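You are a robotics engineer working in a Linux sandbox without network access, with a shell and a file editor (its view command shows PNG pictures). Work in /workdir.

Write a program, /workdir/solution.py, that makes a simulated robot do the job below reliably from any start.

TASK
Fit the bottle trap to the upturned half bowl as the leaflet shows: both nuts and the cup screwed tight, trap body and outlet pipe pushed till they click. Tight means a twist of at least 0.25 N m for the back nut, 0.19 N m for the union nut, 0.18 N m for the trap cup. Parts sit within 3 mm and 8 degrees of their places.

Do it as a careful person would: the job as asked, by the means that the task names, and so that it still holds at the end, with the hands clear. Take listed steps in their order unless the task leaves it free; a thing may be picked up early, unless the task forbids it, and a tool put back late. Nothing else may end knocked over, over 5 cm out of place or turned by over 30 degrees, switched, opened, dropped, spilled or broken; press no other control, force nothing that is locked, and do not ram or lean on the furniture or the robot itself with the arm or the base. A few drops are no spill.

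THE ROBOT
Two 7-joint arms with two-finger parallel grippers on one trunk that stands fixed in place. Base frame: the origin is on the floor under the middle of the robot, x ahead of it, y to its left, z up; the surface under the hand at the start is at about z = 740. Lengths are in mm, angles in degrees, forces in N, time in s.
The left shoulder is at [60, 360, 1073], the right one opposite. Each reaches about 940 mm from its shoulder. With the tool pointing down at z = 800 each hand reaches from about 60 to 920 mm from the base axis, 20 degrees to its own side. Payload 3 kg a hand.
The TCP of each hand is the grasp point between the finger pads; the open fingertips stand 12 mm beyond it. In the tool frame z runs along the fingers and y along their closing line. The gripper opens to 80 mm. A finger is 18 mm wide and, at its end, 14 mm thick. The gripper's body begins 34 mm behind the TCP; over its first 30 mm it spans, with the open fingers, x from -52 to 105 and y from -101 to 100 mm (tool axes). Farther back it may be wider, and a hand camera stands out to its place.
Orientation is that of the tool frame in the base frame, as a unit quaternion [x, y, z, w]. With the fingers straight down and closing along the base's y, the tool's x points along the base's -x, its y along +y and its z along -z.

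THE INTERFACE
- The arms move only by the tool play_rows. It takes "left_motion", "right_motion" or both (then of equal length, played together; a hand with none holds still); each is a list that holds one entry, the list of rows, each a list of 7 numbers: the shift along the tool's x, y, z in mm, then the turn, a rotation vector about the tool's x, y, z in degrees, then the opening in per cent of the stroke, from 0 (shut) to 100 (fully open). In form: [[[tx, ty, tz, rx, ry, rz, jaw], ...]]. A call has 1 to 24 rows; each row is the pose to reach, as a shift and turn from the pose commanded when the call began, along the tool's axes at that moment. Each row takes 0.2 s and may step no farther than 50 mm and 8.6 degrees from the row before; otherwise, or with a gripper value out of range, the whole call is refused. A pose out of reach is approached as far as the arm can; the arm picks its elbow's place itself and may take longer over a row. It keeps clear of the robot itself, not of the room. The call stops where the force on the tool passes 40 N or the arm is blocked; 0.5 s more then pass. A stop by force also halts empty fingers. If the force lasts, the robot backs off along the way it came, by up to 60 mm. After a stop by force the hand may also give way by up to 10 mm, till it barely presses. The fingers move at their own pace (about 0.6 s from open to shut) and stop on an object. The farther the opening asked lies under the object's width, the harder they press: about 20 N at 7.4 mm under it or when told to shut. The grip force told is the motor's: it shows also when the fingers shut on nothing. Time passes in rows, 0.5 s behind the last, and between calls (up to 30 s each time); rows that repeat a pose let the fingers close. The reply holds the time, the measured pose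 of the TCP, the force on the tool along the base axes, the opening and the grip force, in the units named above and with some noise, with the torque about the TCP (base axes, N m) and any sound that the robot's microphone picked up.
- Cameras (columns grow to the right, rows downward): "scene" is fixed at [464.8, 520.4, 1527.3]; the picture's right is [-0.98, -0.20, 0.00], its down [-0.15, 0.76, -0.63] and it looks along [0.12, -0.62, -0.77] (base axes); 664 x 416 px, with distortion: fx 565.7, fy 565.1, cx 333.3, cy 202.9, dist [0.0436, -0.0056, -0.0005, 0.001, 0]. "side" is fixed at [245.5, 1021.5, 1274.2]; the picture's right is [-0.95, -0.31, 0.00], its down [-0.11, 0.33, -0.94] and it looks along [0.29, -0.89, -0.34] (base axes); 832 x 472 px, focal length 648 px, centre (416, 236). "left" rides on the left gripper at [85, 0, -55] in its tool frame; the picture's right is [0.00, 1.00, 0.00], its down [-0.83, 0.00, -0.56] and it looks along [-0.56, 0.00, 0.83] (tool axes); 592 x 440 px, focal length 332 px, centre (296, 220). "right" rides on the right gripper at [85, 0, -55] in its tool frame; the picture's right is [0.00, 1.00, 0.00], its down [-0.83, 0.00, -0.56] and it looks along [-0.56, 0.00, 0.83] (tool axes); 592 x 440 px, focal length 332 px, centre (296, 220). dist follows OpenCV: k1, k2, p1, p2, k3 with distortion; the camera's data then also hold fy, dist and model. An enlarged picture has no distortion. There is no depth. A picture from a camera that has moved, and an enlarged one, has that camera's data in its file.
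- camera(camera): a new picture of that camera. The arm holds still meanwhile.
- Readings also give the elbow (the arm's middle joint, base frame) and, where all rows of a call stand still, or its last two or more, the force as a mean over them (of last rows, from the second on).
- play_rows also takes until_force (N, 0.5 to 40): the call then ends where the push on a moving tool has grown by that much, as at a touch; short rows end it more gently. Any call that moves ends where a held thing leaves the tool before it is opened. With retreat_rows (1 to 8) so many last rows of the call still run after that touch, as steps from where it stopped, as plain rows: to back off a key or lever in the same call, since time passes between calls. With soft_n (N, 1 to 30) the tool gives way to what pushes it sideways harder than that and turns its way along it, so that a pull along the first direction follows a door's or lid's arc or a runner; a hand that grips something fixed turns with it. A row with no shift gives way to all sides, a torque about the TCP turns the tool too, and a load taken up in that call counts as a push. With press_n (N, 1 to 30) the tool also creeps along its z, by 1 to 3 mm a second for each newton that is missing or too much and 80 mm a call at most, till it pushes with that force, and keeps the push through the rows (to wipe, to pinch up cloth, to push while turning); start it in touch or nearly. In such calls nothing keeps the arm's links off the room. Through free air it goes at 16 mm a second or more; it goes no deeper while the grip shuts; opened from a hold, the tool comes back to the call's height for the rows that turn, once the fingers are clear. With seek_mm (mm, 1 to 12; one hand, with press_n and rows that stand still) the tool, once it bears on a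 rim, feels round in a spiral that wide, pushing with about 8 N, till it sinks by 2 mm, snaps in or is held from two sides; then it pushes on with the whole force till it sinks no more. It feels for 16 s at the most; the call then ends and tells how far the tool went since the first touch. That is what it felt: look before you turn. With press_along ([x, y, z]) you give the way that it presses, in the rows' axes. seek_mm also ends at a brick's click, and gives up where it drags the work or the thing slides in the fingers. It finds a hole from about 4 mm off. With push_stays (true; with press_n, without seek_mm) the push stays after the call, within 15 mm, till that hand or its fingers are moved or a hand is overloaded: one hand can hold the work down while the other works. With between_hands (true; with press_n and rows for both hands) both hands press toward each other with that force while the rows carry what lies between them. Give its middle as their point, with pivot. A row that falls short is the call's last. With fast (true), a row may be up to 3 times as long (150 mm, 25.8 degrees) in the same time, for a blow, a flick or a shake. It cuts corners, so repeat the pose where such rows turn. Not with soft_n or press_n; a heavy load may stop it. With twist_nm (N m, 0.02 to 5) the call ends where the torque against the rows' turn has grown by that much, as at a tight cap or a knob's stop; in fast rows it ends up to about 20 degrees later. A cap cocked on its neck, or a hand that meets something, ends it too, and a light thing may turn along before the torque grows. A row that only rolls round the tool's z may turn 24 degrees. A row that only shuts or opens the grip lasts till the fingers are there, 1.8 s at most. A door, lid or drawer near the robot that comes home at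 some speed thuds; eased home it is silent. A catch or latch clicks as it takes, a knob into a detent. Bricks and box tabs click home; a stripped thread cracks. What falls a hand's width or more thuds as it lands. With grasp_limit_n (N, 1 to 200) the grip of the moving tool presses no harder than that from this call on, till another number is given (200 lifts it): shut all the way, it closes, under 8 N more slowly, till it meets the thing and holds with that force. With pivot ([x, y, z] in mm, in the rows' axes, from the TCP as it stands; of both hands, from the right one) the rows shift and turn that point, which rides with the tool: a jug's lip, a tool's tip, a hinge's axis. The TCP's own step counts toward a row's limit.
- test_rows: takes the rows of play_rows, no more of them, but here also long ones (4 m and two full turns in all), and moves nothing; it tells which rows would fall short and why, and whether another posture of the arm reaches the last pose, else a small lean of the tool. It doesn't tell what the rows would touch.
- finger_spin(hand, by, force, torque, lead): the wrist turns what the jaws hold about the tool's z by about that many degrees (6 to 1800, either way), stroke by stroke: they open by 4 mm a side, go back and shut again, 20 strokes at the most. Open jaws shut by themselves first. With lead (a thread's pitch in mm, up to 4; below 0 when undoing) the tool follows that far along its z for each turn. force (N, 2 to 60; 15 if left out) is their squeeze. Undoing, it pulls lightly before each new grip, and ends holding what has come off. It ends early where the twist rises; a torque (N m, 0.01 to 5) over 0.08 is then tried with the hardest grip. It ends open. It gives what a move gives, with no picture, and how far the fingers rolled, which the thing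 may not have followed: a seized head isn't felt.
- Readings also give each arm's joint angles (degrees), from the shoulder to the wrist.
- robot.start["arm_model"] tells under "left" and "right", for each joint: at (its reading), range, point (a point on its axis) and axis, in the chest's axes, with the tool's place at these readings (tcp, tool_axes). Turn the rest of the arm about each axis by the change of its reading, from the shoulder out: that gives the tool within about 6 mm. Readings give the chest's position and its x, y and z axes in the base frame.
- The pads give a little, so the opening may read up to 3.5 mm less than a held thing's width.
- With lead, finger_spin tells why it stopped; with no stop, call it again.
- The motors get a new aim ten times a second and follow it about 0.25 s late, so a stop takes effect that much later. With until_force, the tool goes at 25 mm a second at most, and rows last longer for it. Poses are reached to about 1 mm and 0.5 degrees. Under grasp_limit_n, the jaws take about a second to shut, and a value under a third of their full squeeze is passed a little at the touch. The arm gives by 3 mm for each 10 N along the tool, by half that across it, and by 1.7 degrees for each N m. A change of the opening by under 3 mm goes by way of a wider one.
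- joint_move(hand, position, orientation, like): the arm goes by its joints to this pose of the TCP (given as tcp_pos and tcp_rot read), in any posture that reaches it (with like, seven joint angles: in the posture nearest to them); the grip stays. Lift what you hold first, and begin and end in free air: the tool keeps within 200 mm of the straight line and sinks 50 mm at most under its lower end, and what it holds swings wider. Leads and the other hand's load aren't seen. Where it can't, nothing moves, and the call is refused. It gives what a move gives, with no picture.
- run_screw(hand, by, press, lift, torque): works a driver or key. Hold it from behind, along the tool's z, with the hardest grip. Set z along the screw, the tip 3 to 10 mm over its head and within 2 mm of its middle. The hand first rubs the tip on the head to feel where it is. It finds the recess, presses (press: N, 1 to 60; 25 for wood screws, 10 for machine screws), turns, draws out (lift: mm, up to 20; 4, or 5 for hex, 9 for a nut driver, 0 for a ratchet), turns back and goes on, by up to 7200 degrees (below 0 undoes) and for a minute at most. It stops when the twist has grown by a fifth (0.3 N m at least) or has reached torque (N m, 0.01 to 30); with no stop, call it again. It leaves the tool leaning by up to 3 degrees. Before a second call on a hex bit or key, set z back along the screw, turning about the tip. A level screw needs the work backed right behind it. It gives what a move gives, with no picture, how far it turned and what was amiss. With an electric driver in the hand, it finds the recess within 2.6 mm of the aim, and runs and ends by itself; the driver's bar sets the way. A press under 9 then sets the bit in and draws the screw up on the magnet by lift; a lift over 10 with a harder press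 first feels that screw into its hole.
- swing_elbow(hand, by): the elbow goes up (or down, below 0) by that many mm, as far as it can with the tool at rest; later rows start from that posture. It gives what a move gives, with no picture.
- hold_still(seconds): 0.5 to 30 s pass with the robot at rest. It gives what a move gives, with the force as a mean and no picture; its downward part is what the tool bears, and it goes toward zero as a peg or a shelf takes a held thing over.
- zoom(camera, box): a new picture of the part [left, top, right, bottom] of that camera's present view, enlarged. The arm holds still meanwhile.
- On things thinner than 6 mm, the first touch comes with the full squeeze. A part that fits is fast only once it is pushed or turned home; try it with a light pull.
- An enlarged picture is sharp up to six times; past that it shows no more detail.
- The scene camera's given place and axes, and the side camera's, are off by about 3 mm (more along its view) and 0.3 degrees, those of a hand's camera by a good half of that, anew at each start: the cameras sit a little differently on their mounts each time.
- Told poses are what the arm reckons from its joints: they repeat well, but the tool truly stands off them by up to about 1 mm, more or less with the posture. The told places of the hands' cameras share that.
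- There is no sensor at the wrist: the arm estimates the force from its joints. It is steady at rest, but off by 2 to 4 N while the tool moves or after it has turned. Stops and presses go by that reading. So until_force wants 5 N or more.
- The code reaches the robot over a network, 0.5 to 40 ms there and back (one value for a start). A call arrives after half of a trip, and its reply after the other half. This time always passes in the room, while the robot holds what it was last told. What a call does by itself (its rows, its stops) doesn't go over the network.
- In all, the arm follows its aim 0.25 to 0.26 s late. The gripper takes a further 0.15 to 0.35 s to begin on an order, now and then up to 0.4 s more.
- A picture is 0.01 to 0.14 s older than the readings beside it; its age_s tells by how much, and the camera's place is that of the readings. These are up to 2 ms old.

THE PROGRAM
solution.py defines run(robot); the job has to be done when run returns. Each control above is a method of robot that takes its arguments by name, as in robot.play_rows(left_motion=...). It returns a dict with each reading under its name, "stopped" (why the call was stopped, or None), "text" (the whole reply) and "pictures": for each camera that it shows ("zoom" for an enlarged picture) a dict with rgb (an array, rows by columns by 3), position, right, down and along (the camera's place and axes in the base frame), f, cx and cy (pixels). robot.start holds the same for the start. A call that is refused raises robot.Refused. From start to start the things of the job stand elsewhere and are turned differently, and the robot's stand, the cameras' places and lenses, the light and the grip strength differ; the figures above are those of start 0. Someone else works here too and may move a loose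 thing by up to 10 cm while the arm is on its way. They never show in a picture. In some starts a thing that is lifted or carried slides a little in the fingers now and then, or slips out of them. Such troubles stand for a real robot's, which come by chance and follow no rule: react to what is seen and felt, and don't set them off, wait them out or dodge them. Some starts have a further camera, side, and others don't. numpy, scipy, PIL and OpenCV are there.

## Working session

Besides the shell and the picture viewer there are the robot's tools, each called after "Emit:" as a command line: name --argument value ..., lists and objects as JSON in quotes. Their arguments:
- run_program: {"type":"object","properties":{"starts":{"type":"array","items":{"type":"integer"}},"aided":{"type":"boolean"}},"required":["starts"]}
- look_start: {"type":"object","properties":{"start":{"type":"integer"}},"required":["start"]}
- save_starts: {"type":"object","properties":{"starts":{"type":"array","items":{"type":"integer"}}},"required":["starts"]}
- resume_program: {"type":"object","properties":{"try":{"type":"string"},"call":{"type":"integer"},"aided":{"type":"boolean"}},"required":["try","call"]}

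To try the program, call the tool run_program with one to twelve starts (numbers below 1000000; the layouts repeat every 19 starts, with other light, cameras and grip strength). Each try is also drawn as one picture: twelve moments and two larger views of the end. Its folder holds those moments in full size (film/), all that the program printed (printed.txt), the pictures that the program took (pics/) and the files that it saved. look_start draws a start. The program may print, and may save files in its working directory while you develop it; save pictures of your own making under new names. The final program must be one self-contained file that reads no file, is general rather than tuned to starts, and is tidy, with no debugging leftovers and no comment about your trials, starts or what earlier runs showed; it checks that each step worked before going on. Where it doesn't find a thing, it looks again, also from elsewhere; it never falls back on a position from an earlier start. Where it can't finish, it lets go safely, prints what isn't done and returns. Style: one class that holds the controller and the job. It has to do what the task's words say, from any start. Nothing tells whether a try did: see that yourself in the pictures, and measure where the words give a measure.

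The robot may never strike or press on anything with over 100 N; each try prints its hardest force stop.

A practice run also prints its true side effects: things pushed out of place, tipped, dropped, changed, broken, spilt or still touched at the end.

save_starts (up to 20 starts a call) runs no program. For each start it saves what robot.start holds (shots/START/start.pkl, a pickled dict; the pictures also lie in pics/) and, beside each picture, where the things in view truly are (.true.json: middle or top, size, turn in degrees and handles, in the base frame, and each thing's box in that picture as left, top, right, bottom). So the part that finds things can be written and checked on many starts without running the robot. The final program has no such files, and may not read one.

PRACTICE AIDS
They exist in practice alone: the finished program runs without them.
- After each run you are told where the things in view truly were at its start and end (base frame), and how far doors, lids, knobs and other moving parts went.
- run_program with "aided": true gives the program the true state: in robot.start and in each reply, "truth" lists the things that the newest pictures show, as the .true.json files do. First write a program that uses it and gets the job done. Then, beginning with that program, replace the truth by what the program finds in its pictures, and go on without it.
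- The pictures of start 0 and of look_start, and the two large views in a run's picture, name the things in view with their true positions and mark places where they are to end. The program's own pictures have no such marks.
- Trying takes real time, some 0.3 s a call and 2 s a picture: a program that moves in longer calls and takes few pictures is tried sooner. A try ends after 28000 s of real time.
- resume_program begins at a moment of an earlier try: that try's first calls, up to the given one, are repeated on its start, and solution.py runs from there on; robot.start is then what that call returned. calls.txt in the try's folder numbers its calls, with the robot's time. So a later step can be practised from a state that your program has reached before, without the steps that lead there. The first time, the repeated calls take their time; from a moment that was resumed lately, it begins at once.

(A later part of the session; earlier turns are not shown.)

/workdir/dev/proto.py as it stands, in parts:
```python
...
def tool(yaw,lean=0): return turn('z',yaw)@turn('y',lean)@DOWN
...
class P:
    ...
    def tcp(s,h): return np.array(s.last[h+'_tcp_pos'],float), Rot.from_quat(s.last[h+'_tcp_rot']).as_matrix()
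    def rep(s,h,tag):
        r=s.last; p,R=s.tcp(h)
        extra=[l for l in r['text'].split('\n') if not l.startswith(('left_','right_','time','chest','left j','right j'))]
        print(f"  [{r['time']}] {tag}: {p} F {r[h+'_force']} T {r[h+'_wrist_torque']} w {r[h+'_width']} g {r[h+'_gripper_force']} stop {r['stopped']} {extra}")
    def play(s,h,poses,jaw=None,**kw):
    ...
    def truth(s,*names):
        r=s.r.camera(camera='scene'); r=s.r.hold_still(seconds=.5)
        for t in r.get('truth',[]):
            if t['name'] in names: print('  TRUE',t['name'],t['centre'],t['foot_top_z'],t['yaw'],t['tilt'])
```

```bash
cd /workdir; cat runs/015_start0/printed.txt | cut -c1-260; tail -3 runs/015_start0/calls.txt
```

```text
PICK flanged tailpiece
  fit1 pre flanged tailpiece: [801.09 -95.81 740.16] d [0.09 0.19 0.16] axis [0. 0.] score 0.83
  [315.3] exact 3 err [ 0.41 -0.19  0.14]: [801.5 -96.  817.3] F [-0.3, 1.0, 1.7] T [0.0, -0.05, 0.09] w 57.1 g 0.1 stop None []
  [317.2] down: [800.6 -96.1 792.8] F [-1.2, 0.1, -0.9] T [-0.05, -0.17, -0.08] w 57.1 g 0.1 stop None []
  [320.1] grip: [800.6 -96.1 792.7] F [-1.3, 0.1, -0.6] T [-0.12, -0.16, -0.13] w 37.5 g 20.3 stop None []
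  held [-0.7   0.08 52.54]
  [322.6] lifted: [800.2 -95.8 952.1] F [0.4, -1.4, -4.3] T [-0.07, 0.08, -0.08] w 37.2 g 20.2 stop None []
  fit2 hand flanged tailpiece: [641.39 -70.48 873.39] d [ 0.18 -0.24  0.03] axis [-0.72  0.57] score 0.73
  held [-0.88 -0.16 52.51] [-0.18 -0.24 -0.03]
  fit3 target flanged seal: [601.32 -70.41 837.65] d [0.12 0.19 0.65] axis [-0.  0.] score 0.87
  [331.6] exact 3 err [-0.04  0.35 -0.07]: [600.4 -69.9 909.1] F [-1.5, -0.5, -1.2] T [-0.01, -0.08, -0.21] w 37.2 g 20.1 stop None []
  [333.1] on: [600.8 -70.4 900.9] F [0.0, -0.6, 3.5] T [0.12, 0.13, -0.1] w 37.2 g 20.5 stop None []
  [336.0] grip: [600.7 -70.4 900.9] F [0.4, -0.1, -0.5] T [0.08, 0.06, -0.08] w 50.4 g 0.0 stop None []
  TRUE upturned half bowl [601.0, -70.0, 793.0] [740.0, 846.0] -90.0 0
  TRUE flanged tailpiece [601.0, -71.0, 879.0] [848.0, 910.0] 14.0 0
PICK union nut
  fit4 pre union nut: [ 806.61 -232.2   739.85] d [ 0.61 -0.2  -0.15] axis [-0.  0.] score 0.87
  [350.3] exact 3 err [ 0.19 -0.1   0.05]: [ 806.8 -232.3  776.1] F [0.4, 0.1, -1.2] T [-0.03, -0.07, 0.0] w 69.2 g 0.1 stop None []
  [351.8] down: [ 806.5 -232.6  763.1] F [-0.3, 0.1, 0.1] T [-0.12, 0.16, 0.11] w 69.2 g 0.1 stop None []
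  [354.8] grip: [ 806.5 -232.6  763.1] F [-0.6, 0.4, 0.0] T [-0.09, 0.12, 0.05] w 55.2 g 19.9 stop None []
  held [-0.11  0.4  23.25]
  [357.2] lifted: [ 806.  -233.3  953.2] F [0.0, -0.1, 1.5] T [0.05, -0.06, -0.02] w 55.2 g 20.1 stop None []
  fit5 hand union nut: [641.16 -71.11 930.54] d [-0.05 -0.41  0.18] axis [-0.04  0.  ] score 0.75
  held [-0.06 -0.01 23.06] [ 0.05 -0.41 -0.18]
  fit6 target flanged tailpiece: [601.38 -70.72 848.64] d [ 0.18 -0.12  0.64] axis [0. 0.] score 0.86
  [365.5] exact 2 err [-0.13  0.11 -0.51]: [601.2 -70.6 935.2] F [0.6, 1.4, 1.4] T [-0.21, 0.0, 0.08] w 55.2 g 20.0 stop None []
  [367.8] on: [601.2 -70.8 910.1] F [1.0, -0.3, 1.2] T [0.13, 0.17, 0.15] w 55.2 g 20.3 stop None []
  [369.9] on: [601.6 -70.1 880.1] F [-0.5, -0.6, -1.4] T [-0.06, 0.0, -0.17] w 55.2 g 20.1 stop None []
  TRUE upturned half bowl [601.0, -70.0, 793.0] [740.0, 846.0] -90.0 0
  TRUE flanged tailpiece [601.0, -71.0, 879.0] [848.0, 910.0] 14.0 0
  TRUE union nut [601.0, -70.0, 868.0] [857.0, 878.0] -10.0 0
  [373.2] grip: [601.6 -70.1 880.1] F [-0.3, -2.0, -0.7] T [0.03, -0.04, -0.22] w 67.2 g 0.0 stop None []
  TRUE upturned half bowl [601.0, -70.0, 793.0] [740.0, 846.0] -90.0 0
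  TRUE flanged tailpiece [601.0, -71.0, 879.0] [848.0, 910.0] 14.0 0
  TRUE union nut [601.0, -70.0, 852.0] [841.0, 862.0] -10.0 0
  [382.7] side: [561.4 -20.4 938.1] F [3.0, -0.4, -4.8] T [-0.55, 0.41, -0.75] w 80.1 g 0.0 stop None []
[23.3, 32.5, 30.4, 105.8, -72.6, 87.0, -41.2] [254.2, -231.1, 1301.1]
  [386.9] in: [597.9 -67.5 856.1] F [0.8, 0.3, 0.8] T [0.04, 0.17, -0.06] w 68.0 g 0.1 stop None []
  [390.1] back [-0.08 -0.33  0.  ]: [597.  -71.5 856.5] F [0.4, 1.7, 2.3] T [-0.19, 0.74, -0.17] w 68.0 g 0.1 stop None []
[9.1, 26.7, 21.9, 126.7, -139.6, 40.1, -29.7] [263.1, -295.9, 1321.0]
  [394.9] fwd [-0.35  0.   -0.8 ]: [599.7 -66.6 855.7] F [-0.4, -1.9, -3.7] T [-0.1, -0.53, 0.08] w 55.7 g 20.0 stop None []
[24.0, 48.1, 24.8, 90.3, -66.3, 94.4, -33.7] [306.9, -213.0, 1228.0]
   a -99.93222934065103
  TRUE upturned half bowl [601.0, -70.0, 793.0] [740.0, 846.0] -91.0 0
  TRUE union nut [601.0, -70.0, 851.0] [841.0, 862.0] -88.0 0
  [400.6] back [-0.48 -0.13  0.53]: [596.6 -71.3 856.6] F [0.9, -0.2, 0.8] T [-0.08, -0.06, 0.04] w 67.5 g 0.2 stop None []
[9.7, 26.6, 21.5, 126.8, -140.3, 40.5, -29.2] [262.1, -294.8, 1321.1]
  [405.3] fwd [-0.65 -1.7   0.43]: [599.4 -68.3 856.5] F [-1.9, -4.1, 3.0] T [-0.03, -0.2, -0.06] w 55.7 g 20.5 stop None []
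[24.1, 47.9, 24.4, 90.4, -65.8, 94.3, -34.1] [305.9, -212.1, 1229.2]
   a -100.44091140231423
  [410.4] back [ 0.72  1.27 -1.64]: [597.8 -69.9 854. ] F [-1.1, 1.1, 1.0] T [0.01, 0.18, -0.12] w 67.8 g 0.0 stop None []
[12.0, 26.8, 19.2, 126.3, -140.1, 40.3, -28.6] [262.1, -289.1, 1319.9]
  [415.5] fwd [ 0.05 -0.1  -0.24]: [600.1 -66.7 855.4] F [0.5, -2.5, -1.6] T [-0.34, -0.53, 0.09] w 55.4 g 19.8 stop None []
[25.9, 47.9, 22.4, 89.9, -65.1, 93.9, -34.3] [303.0, -207.1, 1228.0]
   a -100.21985774316404
  TRUE upturned half bowl [601.0, -70.0, 793.0] [740.0, 846.0] -91.0 0
  TRUE union nut [601.0, -70.0, 850.0] [840.0, 861.0] 116.0 0
  [421.2] back [0.12 0.67 0.29]: [597.2 -70.5 855.5] F [1.4, -2.3, -1.7] T [0.06, -0.13, 0.24] w 68.3 g 0.0 stop None []
[12.0, 26.4, 19.0, 126.4, -140.3, 39.4, -28.5] [260.1, -290.0, 1320.9]
  [426.0] fwd [-0.45 -0.7   0.19]: [599.6 -67.3 855.4] F [-5.6, -2.9, 1.3] T [-0.04, -0.17, 0.19] w 56.0 g 20.2 stop None []
[25.6, 47.5, 22.6, 90.6, -65.0, 93.2, -34.4] [303.2, -208.9, 1230.0]
   a -99.93549106183879
  [431.1] back [ 0.32  0.67 -0.98]: [597.4 -70.5 853.8] F [0.2, 0.8, -0.2] T [-0.11, 0.11, -0.16] w 67.8 g 0.1 stop None []
[13.7, 26.5, 17.4, 126.3, -140.7, 39.7, -27.0] [260.0, -286.1, 1320.9]
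  [436.1] fwd [ 0.15 -1.3  -0.88]: [600.2 -67.9 853.9] F [-2.0, -0.3, -6.6] T [0.05, -0.23, 0.16] w 55.2 g 20.1 stop None []
[26.5, 47.4, 21.2, 90.4, -64.1, 92.5, -34.3] [302.0, -206.1, 1229.9]
   a -100.14836308255767
  TRUE upturned half bowl [601.0, -71.0, 793.0] [740.0, 846.0] -145.0 0
  TRUE union nut [601.0, -71.0, 850.0] [839.0, 860.0] -40.0 0
  [442.9] back [-0.88  0.97  3.15]: [596.2 -70.2 857.5] F [0.0, 1.4, 0.3] T [-0.06, 0.06, -0.26] w 68.3 g 0.0 stop None []
[15.0, 25.7, 16.2, 126.4, -139.5, 38.6, -27.9] [255.1, -283.9, 1323.0]
  [447.9] fwd [-0.75 -0.8  -1.25]: [599.3 -67.4 853.1] F [-1.8, -2.8, -2.4] T [0.12, -0.32, 0.24] w 56.0 g 20.5 stop stopped in row 12 (right hand): the torque grew by the amount asked; the commanded pose is now the measured one ['stopped in row 12 (right hand
[27.2, 45.7, 20.1, 93.2, -65.2, 89.7, -35.1] [297.0, -207.1, 1237.9]
   a -97.1304754824308
  [452.6] back [0.42 0.27 0.28]: [597.5 -70.9 854.2] F [0.7, 1.3, -1.2] T [-0.04, 0.02, -0.21] w 68.0 g 0.1 stop None []
[16.2, 26.1, 14.8, 126.1, -140.1, 38.5, -26.7] [255.9, -281.0, 1322.1]
  [458.5] fwd [-0.55 -0.7  -0.42]: [599.5 -67.3 853.5] F [0.4, -5.4, 0.5] T [0.41, -0.25, 0.05] w 55.4 g 20.1 stop None []
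[28.3, 46.9, 19.0, 90.7, -63.2, 91.5, -34.7] [297.1, -202.0, 1231.9]
   a -99.74709320726694
  TRUE upturned half bowl [601.0, -71.0, 793.0] [740.0, 846.0] -146.0 0
  TRUE union nut [601.0, -71.0, 849.0] [838.0, 859.0] 167.0 0
  [464.2] back [-0.08 -0.23 -0.19]: [597.  -71.4 853.3] F [0.4, -1.8, 2.0] T [-0.09, 0.07, 0.15] w 68.3 g 0.1 stop None []
[17.2, 26.1, 13.8, 126.0, -139.8, 38.3, -26.7] [256.1, -278.9, 1321.9]
  [469.0] fwd [-0.25  0.7  -0.59]: [599.8 -65.9 852.9] F [-3.0, -4.9, 0.3] T [0.23, -0.31, 0.21] w 55.7 g 20.3 stop None []
[29.1, 47.1, 18.2, 90.2, -62.6, 91.4, -35.0] [297.0, -198.9, 1230.7]
   a -100.03833810314038
  [474.1] back [0.12 0.07 0.14]: [597.2 -71.1 853.2] F [-1.2, 1.1, -0.9] T [0.07, 0.04, -0.05] w 67.8 g 0.1 stop None []
[18.2, 26.0, 12.9, 125.9, -139.9, 38.1, -26.4] [255.0, -277.0, 1322.1]
  [478.8] fwd [-0.25 -0.9  -0.06]: [599.8 -67.5 853. ] F [-2.3, -6.6, 3.5] T [0.2, -0.37, 0.19] w 55.7 g 19.8 stop None []
[30.5, 46.7, 16.0, 90.3, -61.1, 90.6, -35.3] [293.0, -195.9, 1232.0]
   a -100.39769647814975
  TRUE upturned half bowl [601.0, -71.0, 793.0] [740.0, 846.0] -147.0 0
  TRUE union nut [601.0, -71.0, 848.0] [837.0, 858.0] 11.0 0
  [484.7] back [ 0.72  1.07 -1.33]: [597.8 -70.1 851.3] F [1.3, -0.3, 0.4] T [-0.06, 0.01, 0.1] w 67.8 g 0.0 stop None []
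[20.7, 26.3, 10.5, 125.7, -140.7, 38.1, -24.6] [254.1, -271.2, 1320.0]
  [489.2] fwd [-1.75 -1.8  -0.13]: [598.3 -68.4 852.5] F [-2.7, -1.7, -2.8] T [-0.12, -0.46, 0.37] w 55.7 g 20.3 stop stopped in row 10 (right hand): the torque grew by the amount asked; the commanded pose is now the measured one ['stopped in row 10 (right han
[30.9, 40.2, 14.1, 102.0, -69.3, 79.0, -37.2] [277.0, -207.0, 1263.1]
   a -86.30779092424241
  TRUE upturned half bowl [600.0, -72.0, 793.0] [740.0, 846.0] -147.0 0
  TRUE union nut [600.0, -72.0, 847.0] [837.0, 858.0] -53.0 0
  [494.9] back [-0.08 -0.53  0.2 ]: [597.  -71.7 852.4] F [-0.3, -1.1, 0.8] T [-0.02, 0.07, 0.1] w 67.8 g 0.0 stop None []
[22.4, 25.8, 8.7, 125.8, -140.2, 37.5, -24.4] [249.8, -267.8, 1322.1]
  [499.7] fwd [-0.55  0.   -0.5 ]: [599.5 -66.6 851.7] F [-0.8, -3.5, -4.8] T [-0.14, -0.46, 0.03] w 55.2 g 20.2 stop None []
[33.3, 46.0, 12.5, 90.9, -59.2, 88.4, -36.2] [287.0, -190.0, 1235.0]
   a -99.91017499808288
  TRUE upturned half bowl [600.0, -69.0, 793.0] [740.0, 846.0] -148.0 0
  TRUE union nut [600.0, -69.0, 847.0] [836.0, 857.0] -130.0 0
  [505.4] back [-0.28 -0.23 -0.37]: [596.8 -71.4 851.4] F [-0.2, 0.0, 0.6] T [-0.03, 0.09, 0.12] w 68.3 g 0.0 stop None []
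[24.2, 25.9, 6.8, 125.7, -141.0, 36.9, -22.8] [249.0, -264.0, 1321.9]
  [510.1] fwd [-0.75 -0.7  -0.57]: [599.3 -67.3 851.2] F [-2.2, -2.7, -5.9] T [-0.38, -0.69, -0.05] w 56.0 g 19.7 stop None []
[34.6, 45.7, 10.7, 91.2, -58.3, 87.6, -36.6] [283.9, -187.1, 1236.1]
   a -99.78953315147432
  [514.6] back [ 0.12 -0.43 -0.24]: [597.2 -71.6 851.1] F [-1.3, 0.1, -2.0] T [-0.06, -0.38, -0.06] w 68.0 g 0.1 stop None []
[24.5, 25.9, 6.6, 125.6, -140.4, 36.9, -23.3] [249.0, -264.0, 1321.0]
  [519.3] fwd [-0.95 -1.   -0.04]: [599.1 -67.6 851.3] F [-3.2, -4.5, -2.8] T [0.14, -0.4, 0.02] w 55.2 g 19.9 stop None []
[34.7, 45.9, 10.6, 90.8, -57.9, 88.0, -36.5] [283.9, -186.2, 1234.8]
   a -100.44091140231423
  TRUE upturned half bowl [600.0, -71.0, 793.0] [740.0, 846.0] -149.0 0
  TRUE union nut [600.0, -71.0, 846.0] [835.0, 856.0] 74.0 0
  [525.0] back [-0.38  0.07 -0.21]: [596.7 -71.1 850.7] F [-0.5, -1.7, 0.3] T [0.11, 0.03, 0.03] w 68.0 g 0.0 stop None []
[26.5, 25.9, 4.8, 125.5, -139.6, 36.9, -23.3] [247.3, -259.0, 1321.2]
  [529.8] fwd [-0.75 -0.3  -0.21]: [599.3 -66.9 850.7] F [-1.2, -1.1, -3.4] T [-0.23, -0.39, 0.13] w 56.0 g 19.8 stop None []
[36.0, 45.8, 9.0, 91.0, -57.1, 87.1, -36.6] [281.8, -182.9, 1235.0]
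   a -100.0813269496153
  [534.2] back [ 0.02 -0.23 -0.08]: [597.1 -71.4 850.4] F [3.1, 3.6, -1.1] T [-0.26, -0.03, -0.06] w 67.8 g 0.0 stop None []
[27.8, 25.9, 3.2, 125.2, -139.8, 35.7, -22.8] [245.9, -256.9, 1321.1]
  [539.1] fwd [ 0.65 -0.8  -0.48]: [600.7 -67.4 850. ] F [-1.3, -1.3, -1.1] T [0.12, -0.3, 0.04] w 55.2 g 20.0 stop stopped in row 12 (right hand): the torque grew by the amount asked; the commanded pose is now the measured one ['stopped in row 12 (right hand)
[36.8, 45.0, 7.8, 92.3, -57.6, 85.1, -37.4] [279.1, -183.0, 1238.9]
   a -98.3565554647786
  TRUE upturned half bowl [602.0, -70.0, 793.0] [740.0, 846.0] -153.0 0
  TRUE union nut [602.0, -70.0, 845.0] [834.0, 855.0] -80.0 0
  [544.6] back [ 0.22  0.57 -0.05]: [597.3 -70.6 850. ] F [-2.2, -0.4, -0.9] T [-0.19, -0.08, -0.04] w 68.3 g 0.0 stop None []
[29.3, 26.0, 1.9, 125.2, -140.3, 36.0, -21.7] [244.1, -254.1, 1321.0]
  [547.3] fwd [-2.05 -5.   -0.35]: [598.  -71.6 849.7] F [2.2, 0.6, 0.1] T [0.04, 0.07, 0.25] w 55.2 g 18.6 stop stopped in row 2 (right hand): the torque grew by the amount asked; the commanded pose is now the measured one ['stopped in row 2 (right hand): the
[29.9, 26.2, 1.7, 125.1, -136.7, 36.9, -22.7] [243.9, -251.8, 1320.0]
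   a -24.401090943872607
  TRUE upturned half bowl [602.0, -71.0, 793.0] [740.0, 846.0] -154.0 0
  TRUE union nut [602.0, -71.0, 845.0] [834.0, 855.0] -75.0 0
  [553.0] back [ 0.32 -0.23  0.18]: [597.4 -71.4 849.8] F [0.1, -0.7, -0.1] T [0.06, -0.01, -0.01] w 68.3 g 0.0 stop None []
[29.1, 26.0, 1.9, 125.1, -141.0, 35.3, -21.2] [244.0, -253.9, 1321.1]
  [555.8] fwd [-2.05 -3.5   0.28]: [598.  -70.1 849.9] F [0.6, 0.9, -0.8] T [-0.07, 0.11, 0.26] w 55.2 g 19.6 stop stopped in row 3 (right hand): the torque grew by the amount asked; the commanded pose is now the measured one ['stopped in row 3 (right hand): t
[31.1, 26.5, 1.4, 124.9, -130.7, 38.7, -25.2] [243.1, -247.0, 1319.1]
   a -28.18037273386284
  TRUE upturned half bowl [602.0, -70.0, 793.0] [740.0, 846.0] -156.0 0
  TRUE union nut [602.0, -70.0, 845.0] [834.0, 855.0] -78.0 0
  [561.5] back [ 0.22 -0.43  0.  ]: [597.3 -71.6 849.5] F [-0.1, -0.6, -1.9] T [0.02, -0.17, 0.31] w 68.3 g 0.0 stop None []
[29.4, 26.0, 1.7, 125.2, -140.3, 35.6, -21.5] [243.8, -252.9, 1320.8]
  [564.5] fwd [-1.55 -3.6  -0.1 ]: [598.5 -70.2 849.4] F [-2.7, -3.8, 1.1] T [0.15, 0.02, 0.0] w 55.7 g 20.1 stop stopped in row 4 (right hand): the torque grew by the amount asked; the commanded pose is now the measured one ['stopped in row 4 (right hand): th
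[32.8, 27.3, 1.5, 124.1, -119.1, 42.5, -29.3] [242.0, -240.1, 1316.0]
   a -36.22739664217987
  TRUE upturned half bowl [603.0, -71.0, 793.0] [740.0, 846.0] -162.0 0
  TRUE union nut [603.0, -71.0, 845.0] [834.0, 855.0] -82.0 0
  [570.2] back [-0.08  0.07 -0.2 ]: [597.  -71.1 849.3] F [0.1, -0.2, -0.4] T [0.05, -0.05, 0.02] w 67.5 g 0.1 stop None []
[29.6, 26.1, 1.5, 125.1, -140.0, 35.8, -21.8] [244.0, -253.0, 1320.9]
  [573.5] fwd [-1.95 -3.7   0.1 ]: [598.1 -70.3 849.6] F [-0.7, -1.1, 2.0] T [0.22, 0.2, 0.11] w 55.2 g 18.6 stop stopped in row 5 (right hand): the torque grew by the amount asked; the commanded pose is now the measured one ['stopped in row 5 (right hand): th
[34.2, 28.1, 2.0, 122.8, -108.5, 46.6, -32.6] [242.0, -233.0, 1313.0]
   a -43.83179369837153
  TRUE upturned half bowl [604.0, -72.0, 793.0] [740.0, 846.0] -166.0 0
  TRUE union nut [604.0, -72.0, 845.0] [834.0, 855.0] -94.0 0
  [579.0] back [-0.28  0.67 -0.4 ]: [596.8 -70.5 849.1] F [0.8, 0.2, 2.5] T [0.12, 0.19, 0.11] w 68.3 g 0.2 stop None []
[29.8, 26.1, 1.4, 125.1, -139.6, 35.5, -21.9] [243.8, -251.9, 1319.9]
  [581.7] fwd [-2.65 -4.7   0.  ]: [597.4 -71.3 849.5] F [2.0, 1.4, 1.3] T [-0.1, -0.11, 0.18] w 55.4 g 19.7 stop stopped in row 2 (right hand): the torque grew by the amount asked; the commanded pose is now the measured one ['stopped in row 2 (right hand): th
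[30.1, 26.1, 1.2, 125.2, -139.2, 36.3, -21.6] [242.9, -251.9, 1319.8]
   a -22.858398796679644
  TRUE upturned half bowl [604.0, -71.0, 793.0] [740.0, 846.0] -169.0 0
  TRUE union nut [604.0, -71.0, 845.0] [834.0, 855.0] -93.0 0
  [587.2] back [-0.18 -0.03  0.3 ]: [596.9 -71.2 849.8] F [1.0, -0.1, 0.3] T [-0.12, -0.07, 0.04] w 68.3 g 0.0 stop None []
[29.8, 26.0, 1.3, 125.1, -140.3, 35.3, -21.5] [244.0, -253.0, 1321.0]
  [589.8] fwd [-2.75 -4.6   0.  ]: [597.3 -71.2 849.5] F [-1.0, -1.7, 0.3] T [0.03, -0.03, -0.11] w 55.7 g 19.9 stop stopped in row 2 (right hand): the torque grew by the amount asked; the commanded pose is now the measured one ['stopped in row 2 (right hand):
[30.4, 26.1, 1.0, 125.2, -138.5, 36.4, -21.9] [242.8, -251.0, 1320.0]
   a -23.332562200485718
  TRUE upturned half bowl [602.0, -71.0, 793.0] [740.0, 846.0] -170.0 0
  TRUE union nut [602.0, -71.0, 845.0] [834.0, 855.0] -91.0 0
  [595.5] back [ 0.12 -0.13  0.3 ]: [597.2 -71.3 849.8] F [-1.0, 1.4, 0.7] T [0.09, 0.11, -0.09] w 67.8 g 0.0 stop None []
[30.1, 26.0, 1.0, 125.0, -139.7, 35.3, -21.8] [242.9, -251.8, 1321.0]
  [598.2] fwd [-3.05 -3.4   0.2 ]: [597.  -70.  849.7] F [-2.7, 0.8, -0.6] T [-0.01, -0.11, 0.11] w 55.7 g 20.0 stop stopped in row 2 (right hand): the torque grew by the amount asked; the commanded pose is now the measured one ['stopped in row 2 (right hand):
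[30.5, 26.1, 1.0, 125.2, -138.9, 36.3, -21.9] [243.2, -251.0, 1321.1]
   a -22.90612181418272
  TRUE upturned half bowl [602.0, -70.0, 793.0] [740.0, 846.0] -173.0 0
  TRUE union nut [602.0, -70.0, 845.0] [835.0, 856.0] -90.0 0
  [603.9] back [ 0.62 -0.23 -0.3 ]: [597.7 -71.4 849.2] F [-0.9, 0.2, -1.2] T [0.17, -0.13, -0.05] w 67.8 g 0.0 stop None []
[29.8, 26.1, 1.1, 125.0, -140.8, 35.0, -20.9] [244.0, -253.1, 1321.3]
  [608.7] fwd [ 0.35 -0.3   0.2 ]: [600.4 -66.9 849.7] F [-1.5, -1.6, -1.1] T [-0.04, -0.11, 0.2] w 55.7 g 20.2 stop stopped in row 12 (right hand): the torque grew by the amount asked; the commanded pose is now the measured one ['stopped in row 12 (right hand
[38.4, 45.5, 5.8, 91.3, -55.7, 85.5, -37.6] [277.0, -178.0, 1236.1]
   a -99.65809812196868
  TRUE upturned half bowl [602.0, -73.0, 793.0] [740.0, 846.0] -173.0 0
  TRUE union nut [602.0, -73.0, 845.0] [834.0, 855.0] -167.0 0
  [614.4] back [ 0.32 -0.03  0.2 ]: [597.4 -71.2 849.7] F [-0.2, 0.1, 1.0] T [0.14, 0.25, 0.08] w 67.8 g 0.0 stop None []
[31.2, 26.1, -0.1, 124.9, -140.1, 35.0, -21.0] [242.0, -250.2, 1321.0]
  [620.0] fwd [-1.75  0.1  -0.6 ]: [598.3 -66.5 848.9] F [0.8, 1.8, -1.6] T [-0.26, -0.45, -0.22] w 55.4 g 19.4 stop stopped in row 11 (right hand): the torque grew by the amount asked; the commanded pose is now the measured one ['stopped in row 11 (right hand
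[38.8, 38.7, 4.7, 104.2, -67.4, 72.7, -38.6] [259.9, -191.0, 1268.0]
   a -82.9850375154124
  TRUE upturned half bowl [601.0, -70.0, 793.0] [740.0, 846.0] 167.0 0
  TRUE union nut [601.0, -70.0, 844.0] [834.0, 855.0] 162.0 0
354 621.3 s play_rows
355 621.3 s camera
356 622.3 s hold_still
```

```bash
cd /workdir; grep -n -i "sound\|crack\|click" runs/015_start0/printed.txt | head; awk '$2>372 && $2<392' runs/015_start0/calls.txt; cat > dev/run6.py <<'EOF'
def run(robot):
    s=P(robot); I=np.eye(3); h='right'
    W=np.array([601.38,-70.72]); az=28
    s.truth('union nut','upturned half bowl')
    def pose(phi,z,back=0,lean=60):
        R=tool(180+az+phi,lean); return np.array([W[0],W[1],z])-R[:,2]*(3+back),R
    z=854; a=-80
    for k in range(27):
        s.play(h,[pose(b,z) for b in np.linspace(a,-22,11)[1:]]+[pose(-22,z)],jaw=85)
        s.play(h,[pose(-22,z)]*3,jaw=0); s.rep(h,'shut')
        q,Q=s.tcp(h); al=[float(x) for x in Q.T@-UP]
        n=12 if k<17 else 20
        s.play(h,[pose(-22,z)]*3+[pose(b,z) for i,b in enumerate(np.linspace(-22,-100,n)[1:])],press_n=8,press_along=al,twist_nm=.45); s.rep(h,f'fwd{k} {s.tcp(h)[0]-pose(-100,z)[0]}')
        q,Q=s.tcp(h); a=np.degrees(np.arctan2(Q[1,2],Q[0,2]))-az; print('   a',a)
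        s.play(h,[(q,Q)]*2,jaw=85); z=max(847,z-.43)
        if k%4==0 or a>-90 or k>14: s.truth('union nut','upturned half bowl')
EOF
cat dev/vis.py dev/proto.py dev/run6.py > solution.py
```

```text
216 373.2 s play_rows
217 374.7 s play_rows
218 374.7 s camera
219 375.8 s hold_still
220 380.2 s play_rows
221 382.7 s play_rows
222 383.6 s play_rows
223 386.9 s play_rows
224 387.0 s camera
225 390.1 s play_rows
226 391.9 s play_rows
```

Emit:
resume_program --try "runs/015_start0" --call 224 --aided true

```text
start 0: the program crashed; ended at 563 s after 83 calls; force stops 0; side effects: none; picture: runs/016_start0/film.png
truly, at the start (base frame, mm): upturned half bowl middle [602.0, -73.0, 793.0], turned -88.0 degrees; rubber washer middle [631.0, 103.0, 751.0], turned -98.0 degrees; fibre washer middle [720.0, 91.0, 750.0], turned -98.0 degrees; flanged seal middle [521.0, 73.0, 748.0], turned -90.0 degrees; flanged tailpiece middle [801.0, -96.0, 771.0], turned 15.0 degrees; dip tube middle [421.0, -309.0, 774.0], turned -123.0 degrees; cup seal middle [809.0, 79.0, 751.0], turned -98.0 degrees; back nut middle [530.0, 151.0, 747.0], turned -100.0 degrees; union nut middle [806.0, -232.0, 751.0], turned -10.0 degrees; trap body middle [616.0, -279.0, 777.0], turned -85.0 degrees; trap cup middle [523.0, -264.0, 764.0], turned -5.0 degrees; outlet pipe middle [426.0, -233.0, 777.0], turned -80.0 degrees; sump seal middle [555.0, -405.0, 751.0], turned -90.0 degrees; flat screen middle [695.0, -405.0, 750.0], turned -90.0 degrees; seal rest middle [555.0, -405.0, 744.0], turned -90.0 degrees; blue filter cartridge middle [595.0, 262.0, 782.0], turned -90.0 degrees
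truly, at the end (base frame, mm): upturned half bowl middle [603.0, -72.0, 793.0], turned -140.0 degrees; rubber washer middle [603.0, -72.0, 812.0], turned -141.0 degrees; fibre washer middle [604.0, -72.0, 816.0], turned -142.0 degrees; flanged seal middle [603.0, -72.0, 845.0], turned -150.0 degrees; flanged tailpiece middle [604.0, -72.0, 879.0], turned -32.0 degrees; dip tube middle [421.0, -309.0, 774.0], turned -123.0 degrees; cup seal middle [808.0, 79.0, 751.0], turned -98.0 degrees; back nut middle [603.0, -72.0, 825.0], turned -159.0 degrees; union nut middle [603.0, -72.0, 845.0], turned -72.0 degrees; trap body middle [616.0, -279.0, 777.0], turned -85.0 degrees; trap cup middle [523.0, -264.0, 764.0], turned -5.0 degrees; outlet pipe middle [426.0, -233.0, 777.0], turned -80.0 degrees; washer rest middle [718.0, 91.0, 744.0], turned -98.0 degrees; blue filter cartridge middle [595.0, 262.0, 782.0], turned -90.0 degrees; white filter cartridge middle [685.0, 262.0, 782.0], turned -90.0 degrees; trap leaflet middle [960.0, -34.0, 873.0], turned -91.0 degrees
98.8 -70.5 849.8] F [0.5, 1.4, 1.1] T [-0.13, 0.39, -0.14] w 55.7 g 19.8 stop None []
  [517.2] fwd12 [-0.28 -0.15 -1.24]: [600.3 -68.4 849.1] F [-4.6, -4.1, 8.0] T [0.22, 0.06, 0.08] w 55.7 g 19.9 stop None []
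   a -100.01716381675548
  TRUE upturned half bowl [601.0, -71.0, 793.0] [740.0, 846.0] -91.0 0
  TRUE union nut [601.0, -71.0, 845.0] [835.0, 856.0] 58.0 0
  [524.1] shut: [598.8 -70.9 849.1] F [1.7, 1.1, 2.6] T [-0.11, 0.58, -0.11] w 55.4 g 20.7 stop None []
  [527.5] fwd13 [-0.58 -0.55 -1.31]: [600.  -68.8 848.6] F [-4.5, -3.1, 6.2] T [0.28, -0.01, 0.16] w 55.4 g 19.6 stop None []
   a -100.09191616105437
  [533.6] shut: [599.4 -70.9 848.4] F [1.3, 3.3, 2.1] T [-0.31, 0.72, -0.18] w 56.0 g 19.7 stop None []
  [538.2] fwd14 [ 0.92 -1.55 -4.08]: [601.5 -69.8 845.4] F [1.7, -2.6, 5.9] T [0.03, -0.05, 0.33] w 55.2 g 18.6 stop None []
   a -99.69113384815604
  [544.1] shut: [598.7 -69.9 849. ] F [1.6, 6.3, 4.0] T [-0.44, 0.61, -0.38] w 56.0 g 19.6 stop None []
  [547.8] fwd15 [-0.28  0.75 -2.95]: [600.3 -67.5 846.1] F [0.3, 0.9, 5.7] T [0.0, -0.09, 0.61] w 55.4 g 18.8 stop None []
   a -98.97795428555581
  TRUE upturned half bowl [602.0, -71.0, 793.0] [740.0, 846.0] -124.0 0
  TRUE union nut [602.0, -71.0, 845.0] [834.0, 855.0] -56.0 0
  [555.5] shut: [598.7 -71.1 848.5] F [-0.4, 1.7, 1.5] T [-0.18, 0.43, -0.3] w 55.7 g 20.1 stop None []
  [559.3] fwd16 [ 0.82  2.15 -2.72]: [601.4 -66.1 845.9] F [1.3, 1.2, 6.9] T [0.05, 0.08, 0.5] w 56.0 g 20.2 stop None []
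   a -99.07025928423943
  TRUE upturned half bowl [603.0, -72.0, 793.0] [740.0, 846.0] -140.0 0
  TRUE union nut [603.0, -72.0, 845.0] [834.0, 855.0] -72.0 0
Traceback (most recent call last):
  File "solution.py", line 288, in run
    s.play(h,[pose(b,z) for b in np.linspace(a,-22,11)[1:]]+[pose(-22,z)],jaw=85)
    ~~~~~~^^^^^^^^^^^^^^^^^^^^^^^^^^^^^^^^^^^^^^^^^^^^^^^^^^^^^^^^^^^^^^^^^^^^^^^
  File "solution.py", line 206, in play
    s.last=s.r.play_rows(**{h+'_motion':[rows]},**kw)
           ~~~~~~~~~~~~~^^^^^^^^^^^^^^^^^^^^^^^^^^^^^
Refused: row 1 steps farther than a row can; nothing moved
```

```bash
cd /workdir; cat runs/016_start0/printed.txt | cut -c1-190 | sed 's/upturned half //'; tail -1 runs/016_start0/calls.txt
```

```text
  TRUE bowl [601.0, -70.0, 793.0] [740.0, 846.0] -90.0 0
  TRUE union nut [601.0, -70.0, 852.0] [841.0, 862.0] -10.0 0
  [392.4] shut: [599.1 -70.9 855.4] F [1.0, 1.4, 2.9] T [-0.13, 0.6, -0.14] w 55.7 g 20.0 stop None []
  [395.8] fwd0 [-0.08 -0.35 -0.5 ]: [600.5 -68.6 855. ] F [-2.2, -1.9, 9.5] T [0.24, 0.19, -0.08] w 55.7 g 19.7 stop None []
   a -100.15626118624492
  TRUE bowl [601.0, -71.0, 793.0] [740.0, 846.0] -90.0 0
  TRUE union nut [601.0, -71.0, 851.0] [841.0, 862.0] -88.0 0
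  [403.0] shut: [598.8 -71.3 853.6] F [0.4, 1.7, -1.1] T [-0.2, 0.54, -0.07] w 55.7 g 19.8 stop None []
  [406.3] fwd1 [ 0.72 -0.05 -2.17]: [601.3 -68.3 852.9] F [-0.6, 1.4, 3.9] T [-0.25, 0.25, -0.25] w 55.7 g 20.2 stop None []
   a -99.8116536616352
  [412.4] shut: [599.7 -71.2 852.3] F [-0.1, 3.2, -3.5] T [-0.33, 0.6, -0.2] w 55.4 g 19.8 stop None []
  [416.1] fwd2 [ 0.82  0.55 -2.84]: [601.4 -67.7 851.8] F [-0.6, -2.3, 6.3] T [0.04, 0.21, 0.11] w 55.2 g 19.4 stop None []
   a -100.15372450220958
  [422.2] shut: [599.2 -71.5 853.9] F [1.5, 1.3, 1.5] T [-0.1, 0.55, -0.11] w 56.0 g 20.1 stop None []
  [425.5] fwd3 [ 0.32  0.05 -1.01]: [600.9 -68.2 853.2] F [-2.2, -0.8, 8.3] T [-0.03, 0.13, -0.02] w 56.0 g 20.2 stop None []
   a -100.0246983797337
  [431.4] shut: [599.3 -70.9 852.4] F [1.8, -0.4, 2.0] T [-0.27, 0.6, -0.28] w 55.2 g 20.1 stop None []
  [434.7] fwd4 [-0.28  0.65 -1.78]: [600.3 -67.6 852. ] F [-2.5, -1.3, 9.2] T [0.07, 0.02, 0.17] w 55.2 g 20.4 stop None []
   a -99.6010147159725
  TRUE bowl [601.0, -71.0, 793.0] [740.0, 846.0] -91.0 0
  TRUE union nut [601.0, -71.0, 849.0] [839.0, 860.0] -39.0 0
  [441.9] shut: [599.4 -70.7 854.2] F [-1.1, 2.7, 2.5] T [-0.27, 0.48, -0.12] w 56.0 g 19.4 stop None []
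  [445.2] fwd5 [-0.28 -0.95  0.35]: [600.3 -69.2 853.7] F [-2.9, -2.4, 7.4] T [0.2, 0.0, -0.11] w 56.0 g 20.3 stop None []
   a -100.50420510013204
  [452.2] shut: [598.4 -71.1 852.4] F [-0.4, 1.7, 2.5] T [-0.31, 0.55, -0.25] w 55.2 g 19.8 stop None []
  [455.6] fwd6 [ 0.62 -0.15 -1.12]: [601.2 -68.4 851.8] F [-3.2, -2.7, 9.2] T [-0.03, 0.05, -0.01] w 55.2 g 19.7 stop None []
   a -99.86772334123705
  [462.9] shut: [597.6 -71.  851.5] F [-1.3, 2.6, 2.9] T [-0.2, 0.54, -0.38] w 56.0 g 20.3 stop None []
  [466.2] fwd7 [ 1.22  1.15 -1.69]: [601.8 -67.1 850.8] F [3.1, 1.2, 4.1] T [-0.14, 0.13, -0.14] w 56.0 g 19.4 stop None []
   a -100.02472695345467
  [472.5] shut: [598.6 -71.2 851. ] F [-0.3, 3.3, 0.2] T [-0.23, 0.6, -0.34] w 55.2 g 20.1 stop None []
  [476.2] fwd8 [ 1.12  0.75 -1.46]: [601.7 -67.5 850.6] F [-0.2, -2.3, 8.4] T [0.13, 0.18, -0.1] w 55.2 g 19.6 stop None []
   a -99.90411890169013
  TRUE bowl [603.0, -72.0, 793.0] [740.0, 846.0] -91.0 0
  TRUE union nut [603.0, -72.0, 847.0] [837.0, 858.0] 8.0 0
  [484.0] shut: [599.2 -70.7 850.9] F [2.3, 0.3, 1.5] T [-0.24, 0.57, 0.07] w 56.0 g 20.0 stop None []
  [487.3] fwd9 [-0.08  0.45 -1.23]: [600.5 -67.8 850.4] F [-0.7, -0.4, 8.1] T [0.21, 0.25, 0.03] w 56.0 g 19.8 stop None []
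   a -99.74709320726694
  [494.1] shut: [598.8 -71.1 850.3] F [-1.3, 1.2, 2.0] T [-0.2, 0.57, -0.2] w 55.4 g 20.0 stop None []
  [497.5] fwd10 [-0.18 -0.25 -1.3 ]: [600.4 -68.5 849.9] F [-4.0, -0.4, 8.4] T [0.04, 0.11, 0.02] w 55.4 g 20.3 stop None []
   a -100.22320739954549
  [504.1] shut: [599.  -71.2 849.8] F [0.0, 1.9, 2.6] T [-0.22, 0.54, -0.06] w 55.7 g 20.0 stop None []
  [507.5] fwd11 [ 0.02 -0.25 -1.47]: [600.6 -68.5 849.3] F [0.5, -1.9, 5.0] T [0.19, 0.12, -0.11] w 55.7 g 20.0 stop None []
   a -99.97087358624414
  [513.5] shut: [598.8 -70.5 849.8] F [0.5, 1.4, 1.1] T [-0.13, 0.39, -0.14] w 55.7 g 19.8 stop None []
  [517.2] fwd12 [-0.28 -0.15 -1.24]: [600.3 -68.4 849.1] F [-4.6, -4.1, 8.0] T [0.22, 0.06, 0.08] w 55.7 g 19.9 stop None []
   a -100.01716381675548
  TRUE bowl [601.0, -71.0, 793.0] [740.0, 846.0] -91.0 0
  TRUE union nut [601.0, -71.0, 845.0] [835.0, 856.0] 58.0 0
  [524.1] shut: [598.8 -70.9 849.1] F [1.7, 1.1, 2.6] T [-0.11, 0.58, -0.11] w 55.4 g 20.7 stop None []
  [527.5] fwd13 [-0.58 -0.55 -1.31]: [600.  -68.8 848.6] F [-4.5, -3.1, 6.2] T [0.28, -0.01, 0.16] w 55.4 g 19.6 stop None []
   a -100.09191616105437
  [533.6] shut: [599.4 -70.9 848.4] F [1.3, 3.3, 2.1] T [-0.31, 0.72, -0.18] w 56.0 g 19.7 stop None []
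  [538.2] fwd14 [ 0.92 -1.55 -4.08]: [601.5 -69.8 845.4] F [1.7, -2.6, 5.9] T [0.03, -0.05, 0.33] w 55.2 g 18.6 stop None []
   a -99.69113384815604
  [544.1] shut: [598.7 -69.9 849. ] F [1.6, 6.3, 4.0] T [-0.44, 0.61, -0.38] w 56.0 g 19.6 stop None []
  [547.8] fwd15 [-0.28  0.75 -2.95]: [600.3 -67.5 846.1] F [0.3, 0.9, 5.7] T [0.0, -0.09, 0.61] w 55.4 g 18.8 stop None []
   a -98.97795428555581
  TRUE bowl [602.0, -71.0, 793.0] [740.0, 846.0] -124.0 0
  TRUE union nut [602.0, -71.0, 845.0] [834.0, 855.0] -56.0 0
  [555.5] shut: [598.7 -71.1 848.5] F [-0.4, 1.7, 1.5] T [-0.18, 0.43, -0.3] w 55.7 g 20.1 stop None []
  [559.3] fwd16 [ 0.82  2.15 -2.72]: [601.4 -66.1 845.9] F [1.3, 1.2, 6.9] T [0.05, 0.08, 0.5] w 56.0 g 20.2 stop None []
   a -99.07025928423943
  TRUE bowl [603.0, -72.0, 793.0] [740.0, 846.0] -140.0 0
  TRUE union nut [603.0, -72.0, 845.0] [834.0, 855.0] -72.0 0
Traceback (most recent call last):
  File "solution.py", line 288, in run
    s.play(h,[pose(b,z) for b in np.linspace(a,-22,11)[1:]]+[pose(-22,z)],jaw=85)
    ~~~~~~^^^^^^^^^^^^^^^^^^^^^^^^^^^^^^^^^^^^^^^^^^^^^^^^^^^^^^^^^^^^^^^^^^^^^^^
  File "solution.py", line 206, in play
    s.last=s.r.play_rows(**{h+'_motion':[rows]},**kw)
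           ~~~~~~~~~~~~~^^^^^^^^^^^^^^^^^^^^^^^^^^^^^
Refused: row 1 steps farther than a row can; nothing moved
306 562.8 s hold_still
```

```bash
cd /workdir; grep -n "^  \[6[0-2]\|^  \[59" runs/015_start0/printed.txt | cut -c1-600; awk '$2>515 && $2<545' runs/016_start0/calls.txt; ls runs/016_start0 runs/015_start0
```

```text
174:  [595.5] back [ 0.12 -0.13  0.3 ]: [597.2 -71.3 849.8] F [-1.0, 1.4, 0.7] T [0.09, 0.11, -0.09] w 67.8 g 0.0 stop None []
176:  [598.2] fwd [-3.05 -3.4   0.2 ]: [597.  -70.  849.7] F [-2.7, 0.8, -0.6] T [-0.01, -0.11, 0.11] w 55.7 g 20.0 stop stopped in row 2 (right hand): the torque grew by the amount asked; the commanded pose is now the measured one ['stopped in row 2 (right hand): the torque grew by the amount asked; the commanded pose is now the measured one']
181:  [603.9] back [ 0.62 -0.23 -0.3 ]: [597.7 -71.4 849.2] F [-0.9, 0.2, -1.2] T [0.17, -0.13, -0.05] w 67.8 g 0.0 stop None []
183:  [608.7] fwd [ 0.35 -0.3   0.2 ]: [600.4 -66.9 849.7] F [-1.5, -1.6, -1.1] T [-0.04, -0.11, 0.2] w 55.7 g 20.2 stop stopped in row 12 (right hand): the torque grew by the amount asked; the commanded pose is now the measured one ['stopped in row 12 (right hand): the torque grew by the amount asked; the commanded pose is now the measured one']
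188:  [614.4] back [ 0.32 -0.03  0.2 ]: [597.4 -71.2 849.7] F [-0.2, 0.1, 1.0] T [0.14, 0.25, 0.08] w 67.8 g 0.0 stop None []
190:  [620.0] fwd [-1.75  0.1  -0.6 ]: [598.3 -66.5 848.9] F [0.8, 1.8, -1.6] T [-0.26, -0.45, -0.22] w 55.4 g 19.4 stop stopped in row 11 (right hand): the torque grew by the amount asked; the commanded pose is now the measured one ['stopped in row 11 (right hand): the torque grew by the amount asked; the commanded pose is now the measured one']
283 517.2 s play_rows
284 518.7 s play_rows
285 518.8 s camera
286 519.8 s hold_still
287 522.5 s play_rows
288 524.1 s play_rows
289 527.5 s play_rows
290 529.2 s play_rows
291 532.0 s play_rows
292 533.6 s play_rows
293 538.2 s play_rows
294 539.8 s play_rows
295 542.5 s play_rows
296 544.1 s play_rows
runs/015_start0:
calls.txt
film
film.png
fit_01_flanged_tailpiece.jpg
fit_02_flanged_tailpiece.jpg
fit_03_flanged_seal.jpg
fit_04_union_nut.jpg
fit_05_union_nut.jpg
fit_06_flanged_tailpiece.jpg
pics
printed.txt
solution.py

runs/016_start0:
calls.txt
film
film.png
pics
printed.txt
solution.py
```

```bash
cd /workdir; cat > dev/run6.py <<'EOF'
def rel(robot):
    robot.camera(camera='scene'); r=robot.hold_still(seconds=.5); T={t['name']:t for t in r['truth']}
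    n,b=T.get('union nut'),T.get('upturned half bowl')
    print('     nut',n and (n['centre'],n['foot_top_z'],n['yaw']),'bowl',b['yaw'],'REL',n and (n['yaw']-b['yaw'])%360, 'T',r['right_wrist_torque'])
def run(robot):
    s=P(robot); I=np.eye(3); h='right'
    W=np.array([601.38,-70.9]); az=28
    rel(robot)
    def pose(phi,z,back=0,lean=60):
        R=tool(180+az+phi,lean); return np.array([W[0],W[1],z])-R[:,2]*(3+back),R
    z=851; a=-22
    for k,d in enumerate([55,12,12,12,12,12,12,12,12,12,12,12,12]):
        a0=-30 if k==0 else -60
        s.play(h,[pose(b,z) for b in np.linspace(a,a0,11)[1:]]+[pose(a0,z)],jaw=85)
        s.play(h,[pose(a0,z)]*3,jaw=0); s.rep(h,'shut')
        q,Q=s.tcp(h); al=[float(x) for x in Q.T@-UP]
        n=9 if k==0 else 5
        s.play(h,[pose(a0,z)]*3+[pose(b,z) for i,b in enumerate(np.linspace(a0,a0-d,n)[1:])],press_n=8,press_along=al); s.rep(h,f'fwd{k}')
        q,Q=s.tcp(h); a=np.degrees(np.arctan2(Q[1,2],Q[0,2]))-az
        s.play(h,[(q,Q)]*2,jaw=85); rel(robot)
EOF
cat dev/vis.py dev/proto.py dev/run6.py > solution.py
```

```text
(no output)
```

Emit:
resume_program --try "runs/016_start0" --call 287 --aided true

```text
start 0: the program ran to its end; ended at 644 s after 80 calls; force stops 0; side effects: none; picture: runs/017_start0/film.png
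truly, at the start (base frame, mm): upturned half bowl middle [602.0, -73.0, 793.0], turned -88.0 degrees; rubber washer middle [631.0, 103.0, 751.0], turned -98.0 degrees; fibre washer middle [720.0, 91.0, 750.0], turned -98.0 degrees; flanged seal middle [521.0, 73.0, 748.0], turned -90.0 degrees; flanged tailpiece middle [801.0, -96.0, 771.0], turned 15.0 degrees; dip tube middle [421.0, -309.0, 774.0], turned -123.0 degrees; cup seal middle [809.0, 79.0, 751.0], turned -98.0 degrees; back nut middle [530.0, 151.0, 747.0], turned -100.0 degrees; union nut middle [806.0, -232.0, 751.0], turned -10.0 degrees; trap body middle [616.0, -279.0, 777.0], turned -85.0 degrees; trap cup middle [523.0, -264.0, 764.0], turned -5.0 degrees; outlet pipe middle [426.0, -233.0, 777.0], turned -80.0 degrees; sump seal middle [555.0, -405.0, 751.0], turned -90.0 degrees; flat screen middle [695.0, -405.0, 750.0], turned -90.0 degrees; seal rest middle [555.0, -405.0, 744.0], turned -90.0 degrees; blue filter cartridge middle [595.0, 262.0, 782.0], turned -90.0 degrees
truly, at the end (base frame, mm): upturned half bowl middle [599.0, -69.0, 793.0], turned -99.0 degrees; rubber washer middle [599.0, -69.0, 812.0], turned -100.0 degrees; fibre washer middle [599.0, -68.0, 816.0], turned -100.0 degrees; flanged seal middle [599.0, -69.0, 845.0], turned -110.0 degrees; flanged tailpiece middle [599.0, -69.0, 879.0], turned 6.0 degrees; dip tube middle [421.0, -309.0, 774.0], turned -123.0 degrees; cup seal middle [808.0, 79.0, 751.0], turned -98.0 degrees; back nut middle [599.0, -69.0, 825.0], turned -117.0 degrees; union nut middle [599.0, -69.0, 845.0], turned -29.0 degrees; trap body middle [616.0, -279.0, 777.0], turned -85.0 degrees; trap cup middle [523.0, -264.0, 764.0], turned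 -5.0 degrees; outlet pipe middle [426.0, -233.0, 777.0], turned -80.0 degrees; washer rest middle [718.0, 91.0, 744.0], turned -98.0 degrees; blue filter cartridge middle [595.0, 262.0, 782.0], turned -90.0 degrees; white filter cartridge middle [685.0, 262.0, 782.0], turned -90.0 degrees; sump seal middle [555.0, -405.0, 751.0], turned -90.0 degrees
834.0, 855.0], -24.0) bowl -93.0 REL 69.0 T [0.04, 0.0, -0.04]
  [574.6] shut: [599.1 -69.4 852. ] F [-1.4, 0.8, 2.1] T [0.0, 0.55, -0.16] w 55.2 g 19.0 stop None []
  [576.6] fwd5: [599.9 -68.3 850.7] F [1.0, 0.7, 5.4] T [0.05, 0.43, 0.41] w 56.0 g 20.1 stop None []
     nut ([601.0, -69.0, 845.0], [834.0, 855.0], -25.0) bowl -95.0 REL 70.0 T [0.15, 0.33, -0.06]
  [583.7] shut: [598.4 -69.  852.2] F [0.2, 4.7, 1.3] T [-0.25, 0.23, -0.3] w 55.4 g 19.9 stop None []
  [585.6] fwd6: [599.5 -69.2 850.8] F [-1.1, -0.6, 5.7] T [0.06, 0.21, 0.56] w 55.7 g 19.9 stop None []
     nut ([600.0, -70.0, 845.0], [834.0, 855.0], -25.0) bowl -95.0 REL 70.0 T [-0.02, 0.1, -0.1]
  [592.8] shut: [599.3 -69.9 852.1] F [3.8, 3.1, 3.1] T [0.14, 0.36, -0.23] w 55.7 g 20.2 stop None []
  [594.7] fwd7: [599.4 -68.1 850.8] F [1.7, 0.2, 8.7] T [-0.03, 0.33, 0.32] w 55.7 g 20.4 stop None []
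     nut ([600.0, -69.0, 845.0], [834.0, 855.0], -27.0) bowl -96.0 REL 69.0 T [0.06, 0.44, -0.41]
  [602.5] shut: [598.8 -69.5 851.9] F [-0.5, 0.9, -2.3] T [0.08, 0.31, -0.07] w 55.7 g 19.5 stop None []
  [604.4] fwd8: [600.5 -68.8 851. ] F [0.1, -1.8, 8.4] T [0.14, 0.26, 0.39] w 55.4 g 19.6 stop None []
     nut ([601.0, -69.0, 845.0], [834.0, 855.0], -27.0) bowl -97.0 REL 70.0 T [0.11, 0.24, -0.05]
  [612.3] shut: [599.4 -69.4 851.6] F [0.6, 1.9, 1.4] T [-0.07, 0.35, -0.27] w 55.7 g 20.1 stop None []
  [614.2] fwd9: [599.1 -68.4 850.8] F [-0.9, 0.3, 8.5] T [0.08, 0.44, 0.6] w 55.4 g 19.5 stop None []
     nut ([600.0, -69.0, 845.0], [834.0, 855.0], -28.0) bowl -98.0 REL 70.0 T [0.22, 0.31, -0.05]
  [621.4] shut: [598.8 -69.2 852.2] F [1.0, 2.7, 2.2] T [-0.13, 0.34, -0.2] w 55.7 g 20.3 stop None []
  [623.3] fwd10: [599.3 -68.1 851. ] F [-0.4, 1.3, 5.6] T [0.01, 0.12, 0.41] w 55.4 g 19.6 stop None []
     nut ([600.0, -69.0, 845.0], [834.0, 855.0], -29.0) bowl -98.0 REL 69.0 T [-0.09, 0.2, -0.14]
  [630.9] shut: [599.4 -69.4 852.1] F [1.1, 2.4, 0.5] T [-0.17, 0.26, -0.37] w 55.7 g 20.2 stop None []
  [632.8] fwd11: [598.6 -68.5 851. ] F [-2.1, 0.1, 8.8] T [0.19, 0.19, 0.44] w 55.4 g 19.2 stop None []
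     nut ([599.0, -69.0, 845.0], [834.0, 855.0], -29.0) bowl -99.0 REL 70.0 T [0.1, 0.21, -0.07]
  [639.9] shut: [599.5 -69.  852.4] F [-0.7, 2.0, 0.8] T [-0.08, 0.07, -0.16] w 56.0 g 20.3 stop None []
  [641.9] fwd12: [598.8 -68.4 850.7] F [-3.1, -1.8, 7.0] T [0.01, 0.24, 0.55] w 55.4 g 19.3 stop None []
     nut ([599.0, -69.0, 845.0], [834.0, 855.0], -29.0) bowl -99.0 REL 70.0 T [0.01, 0.1, 0.12]
```

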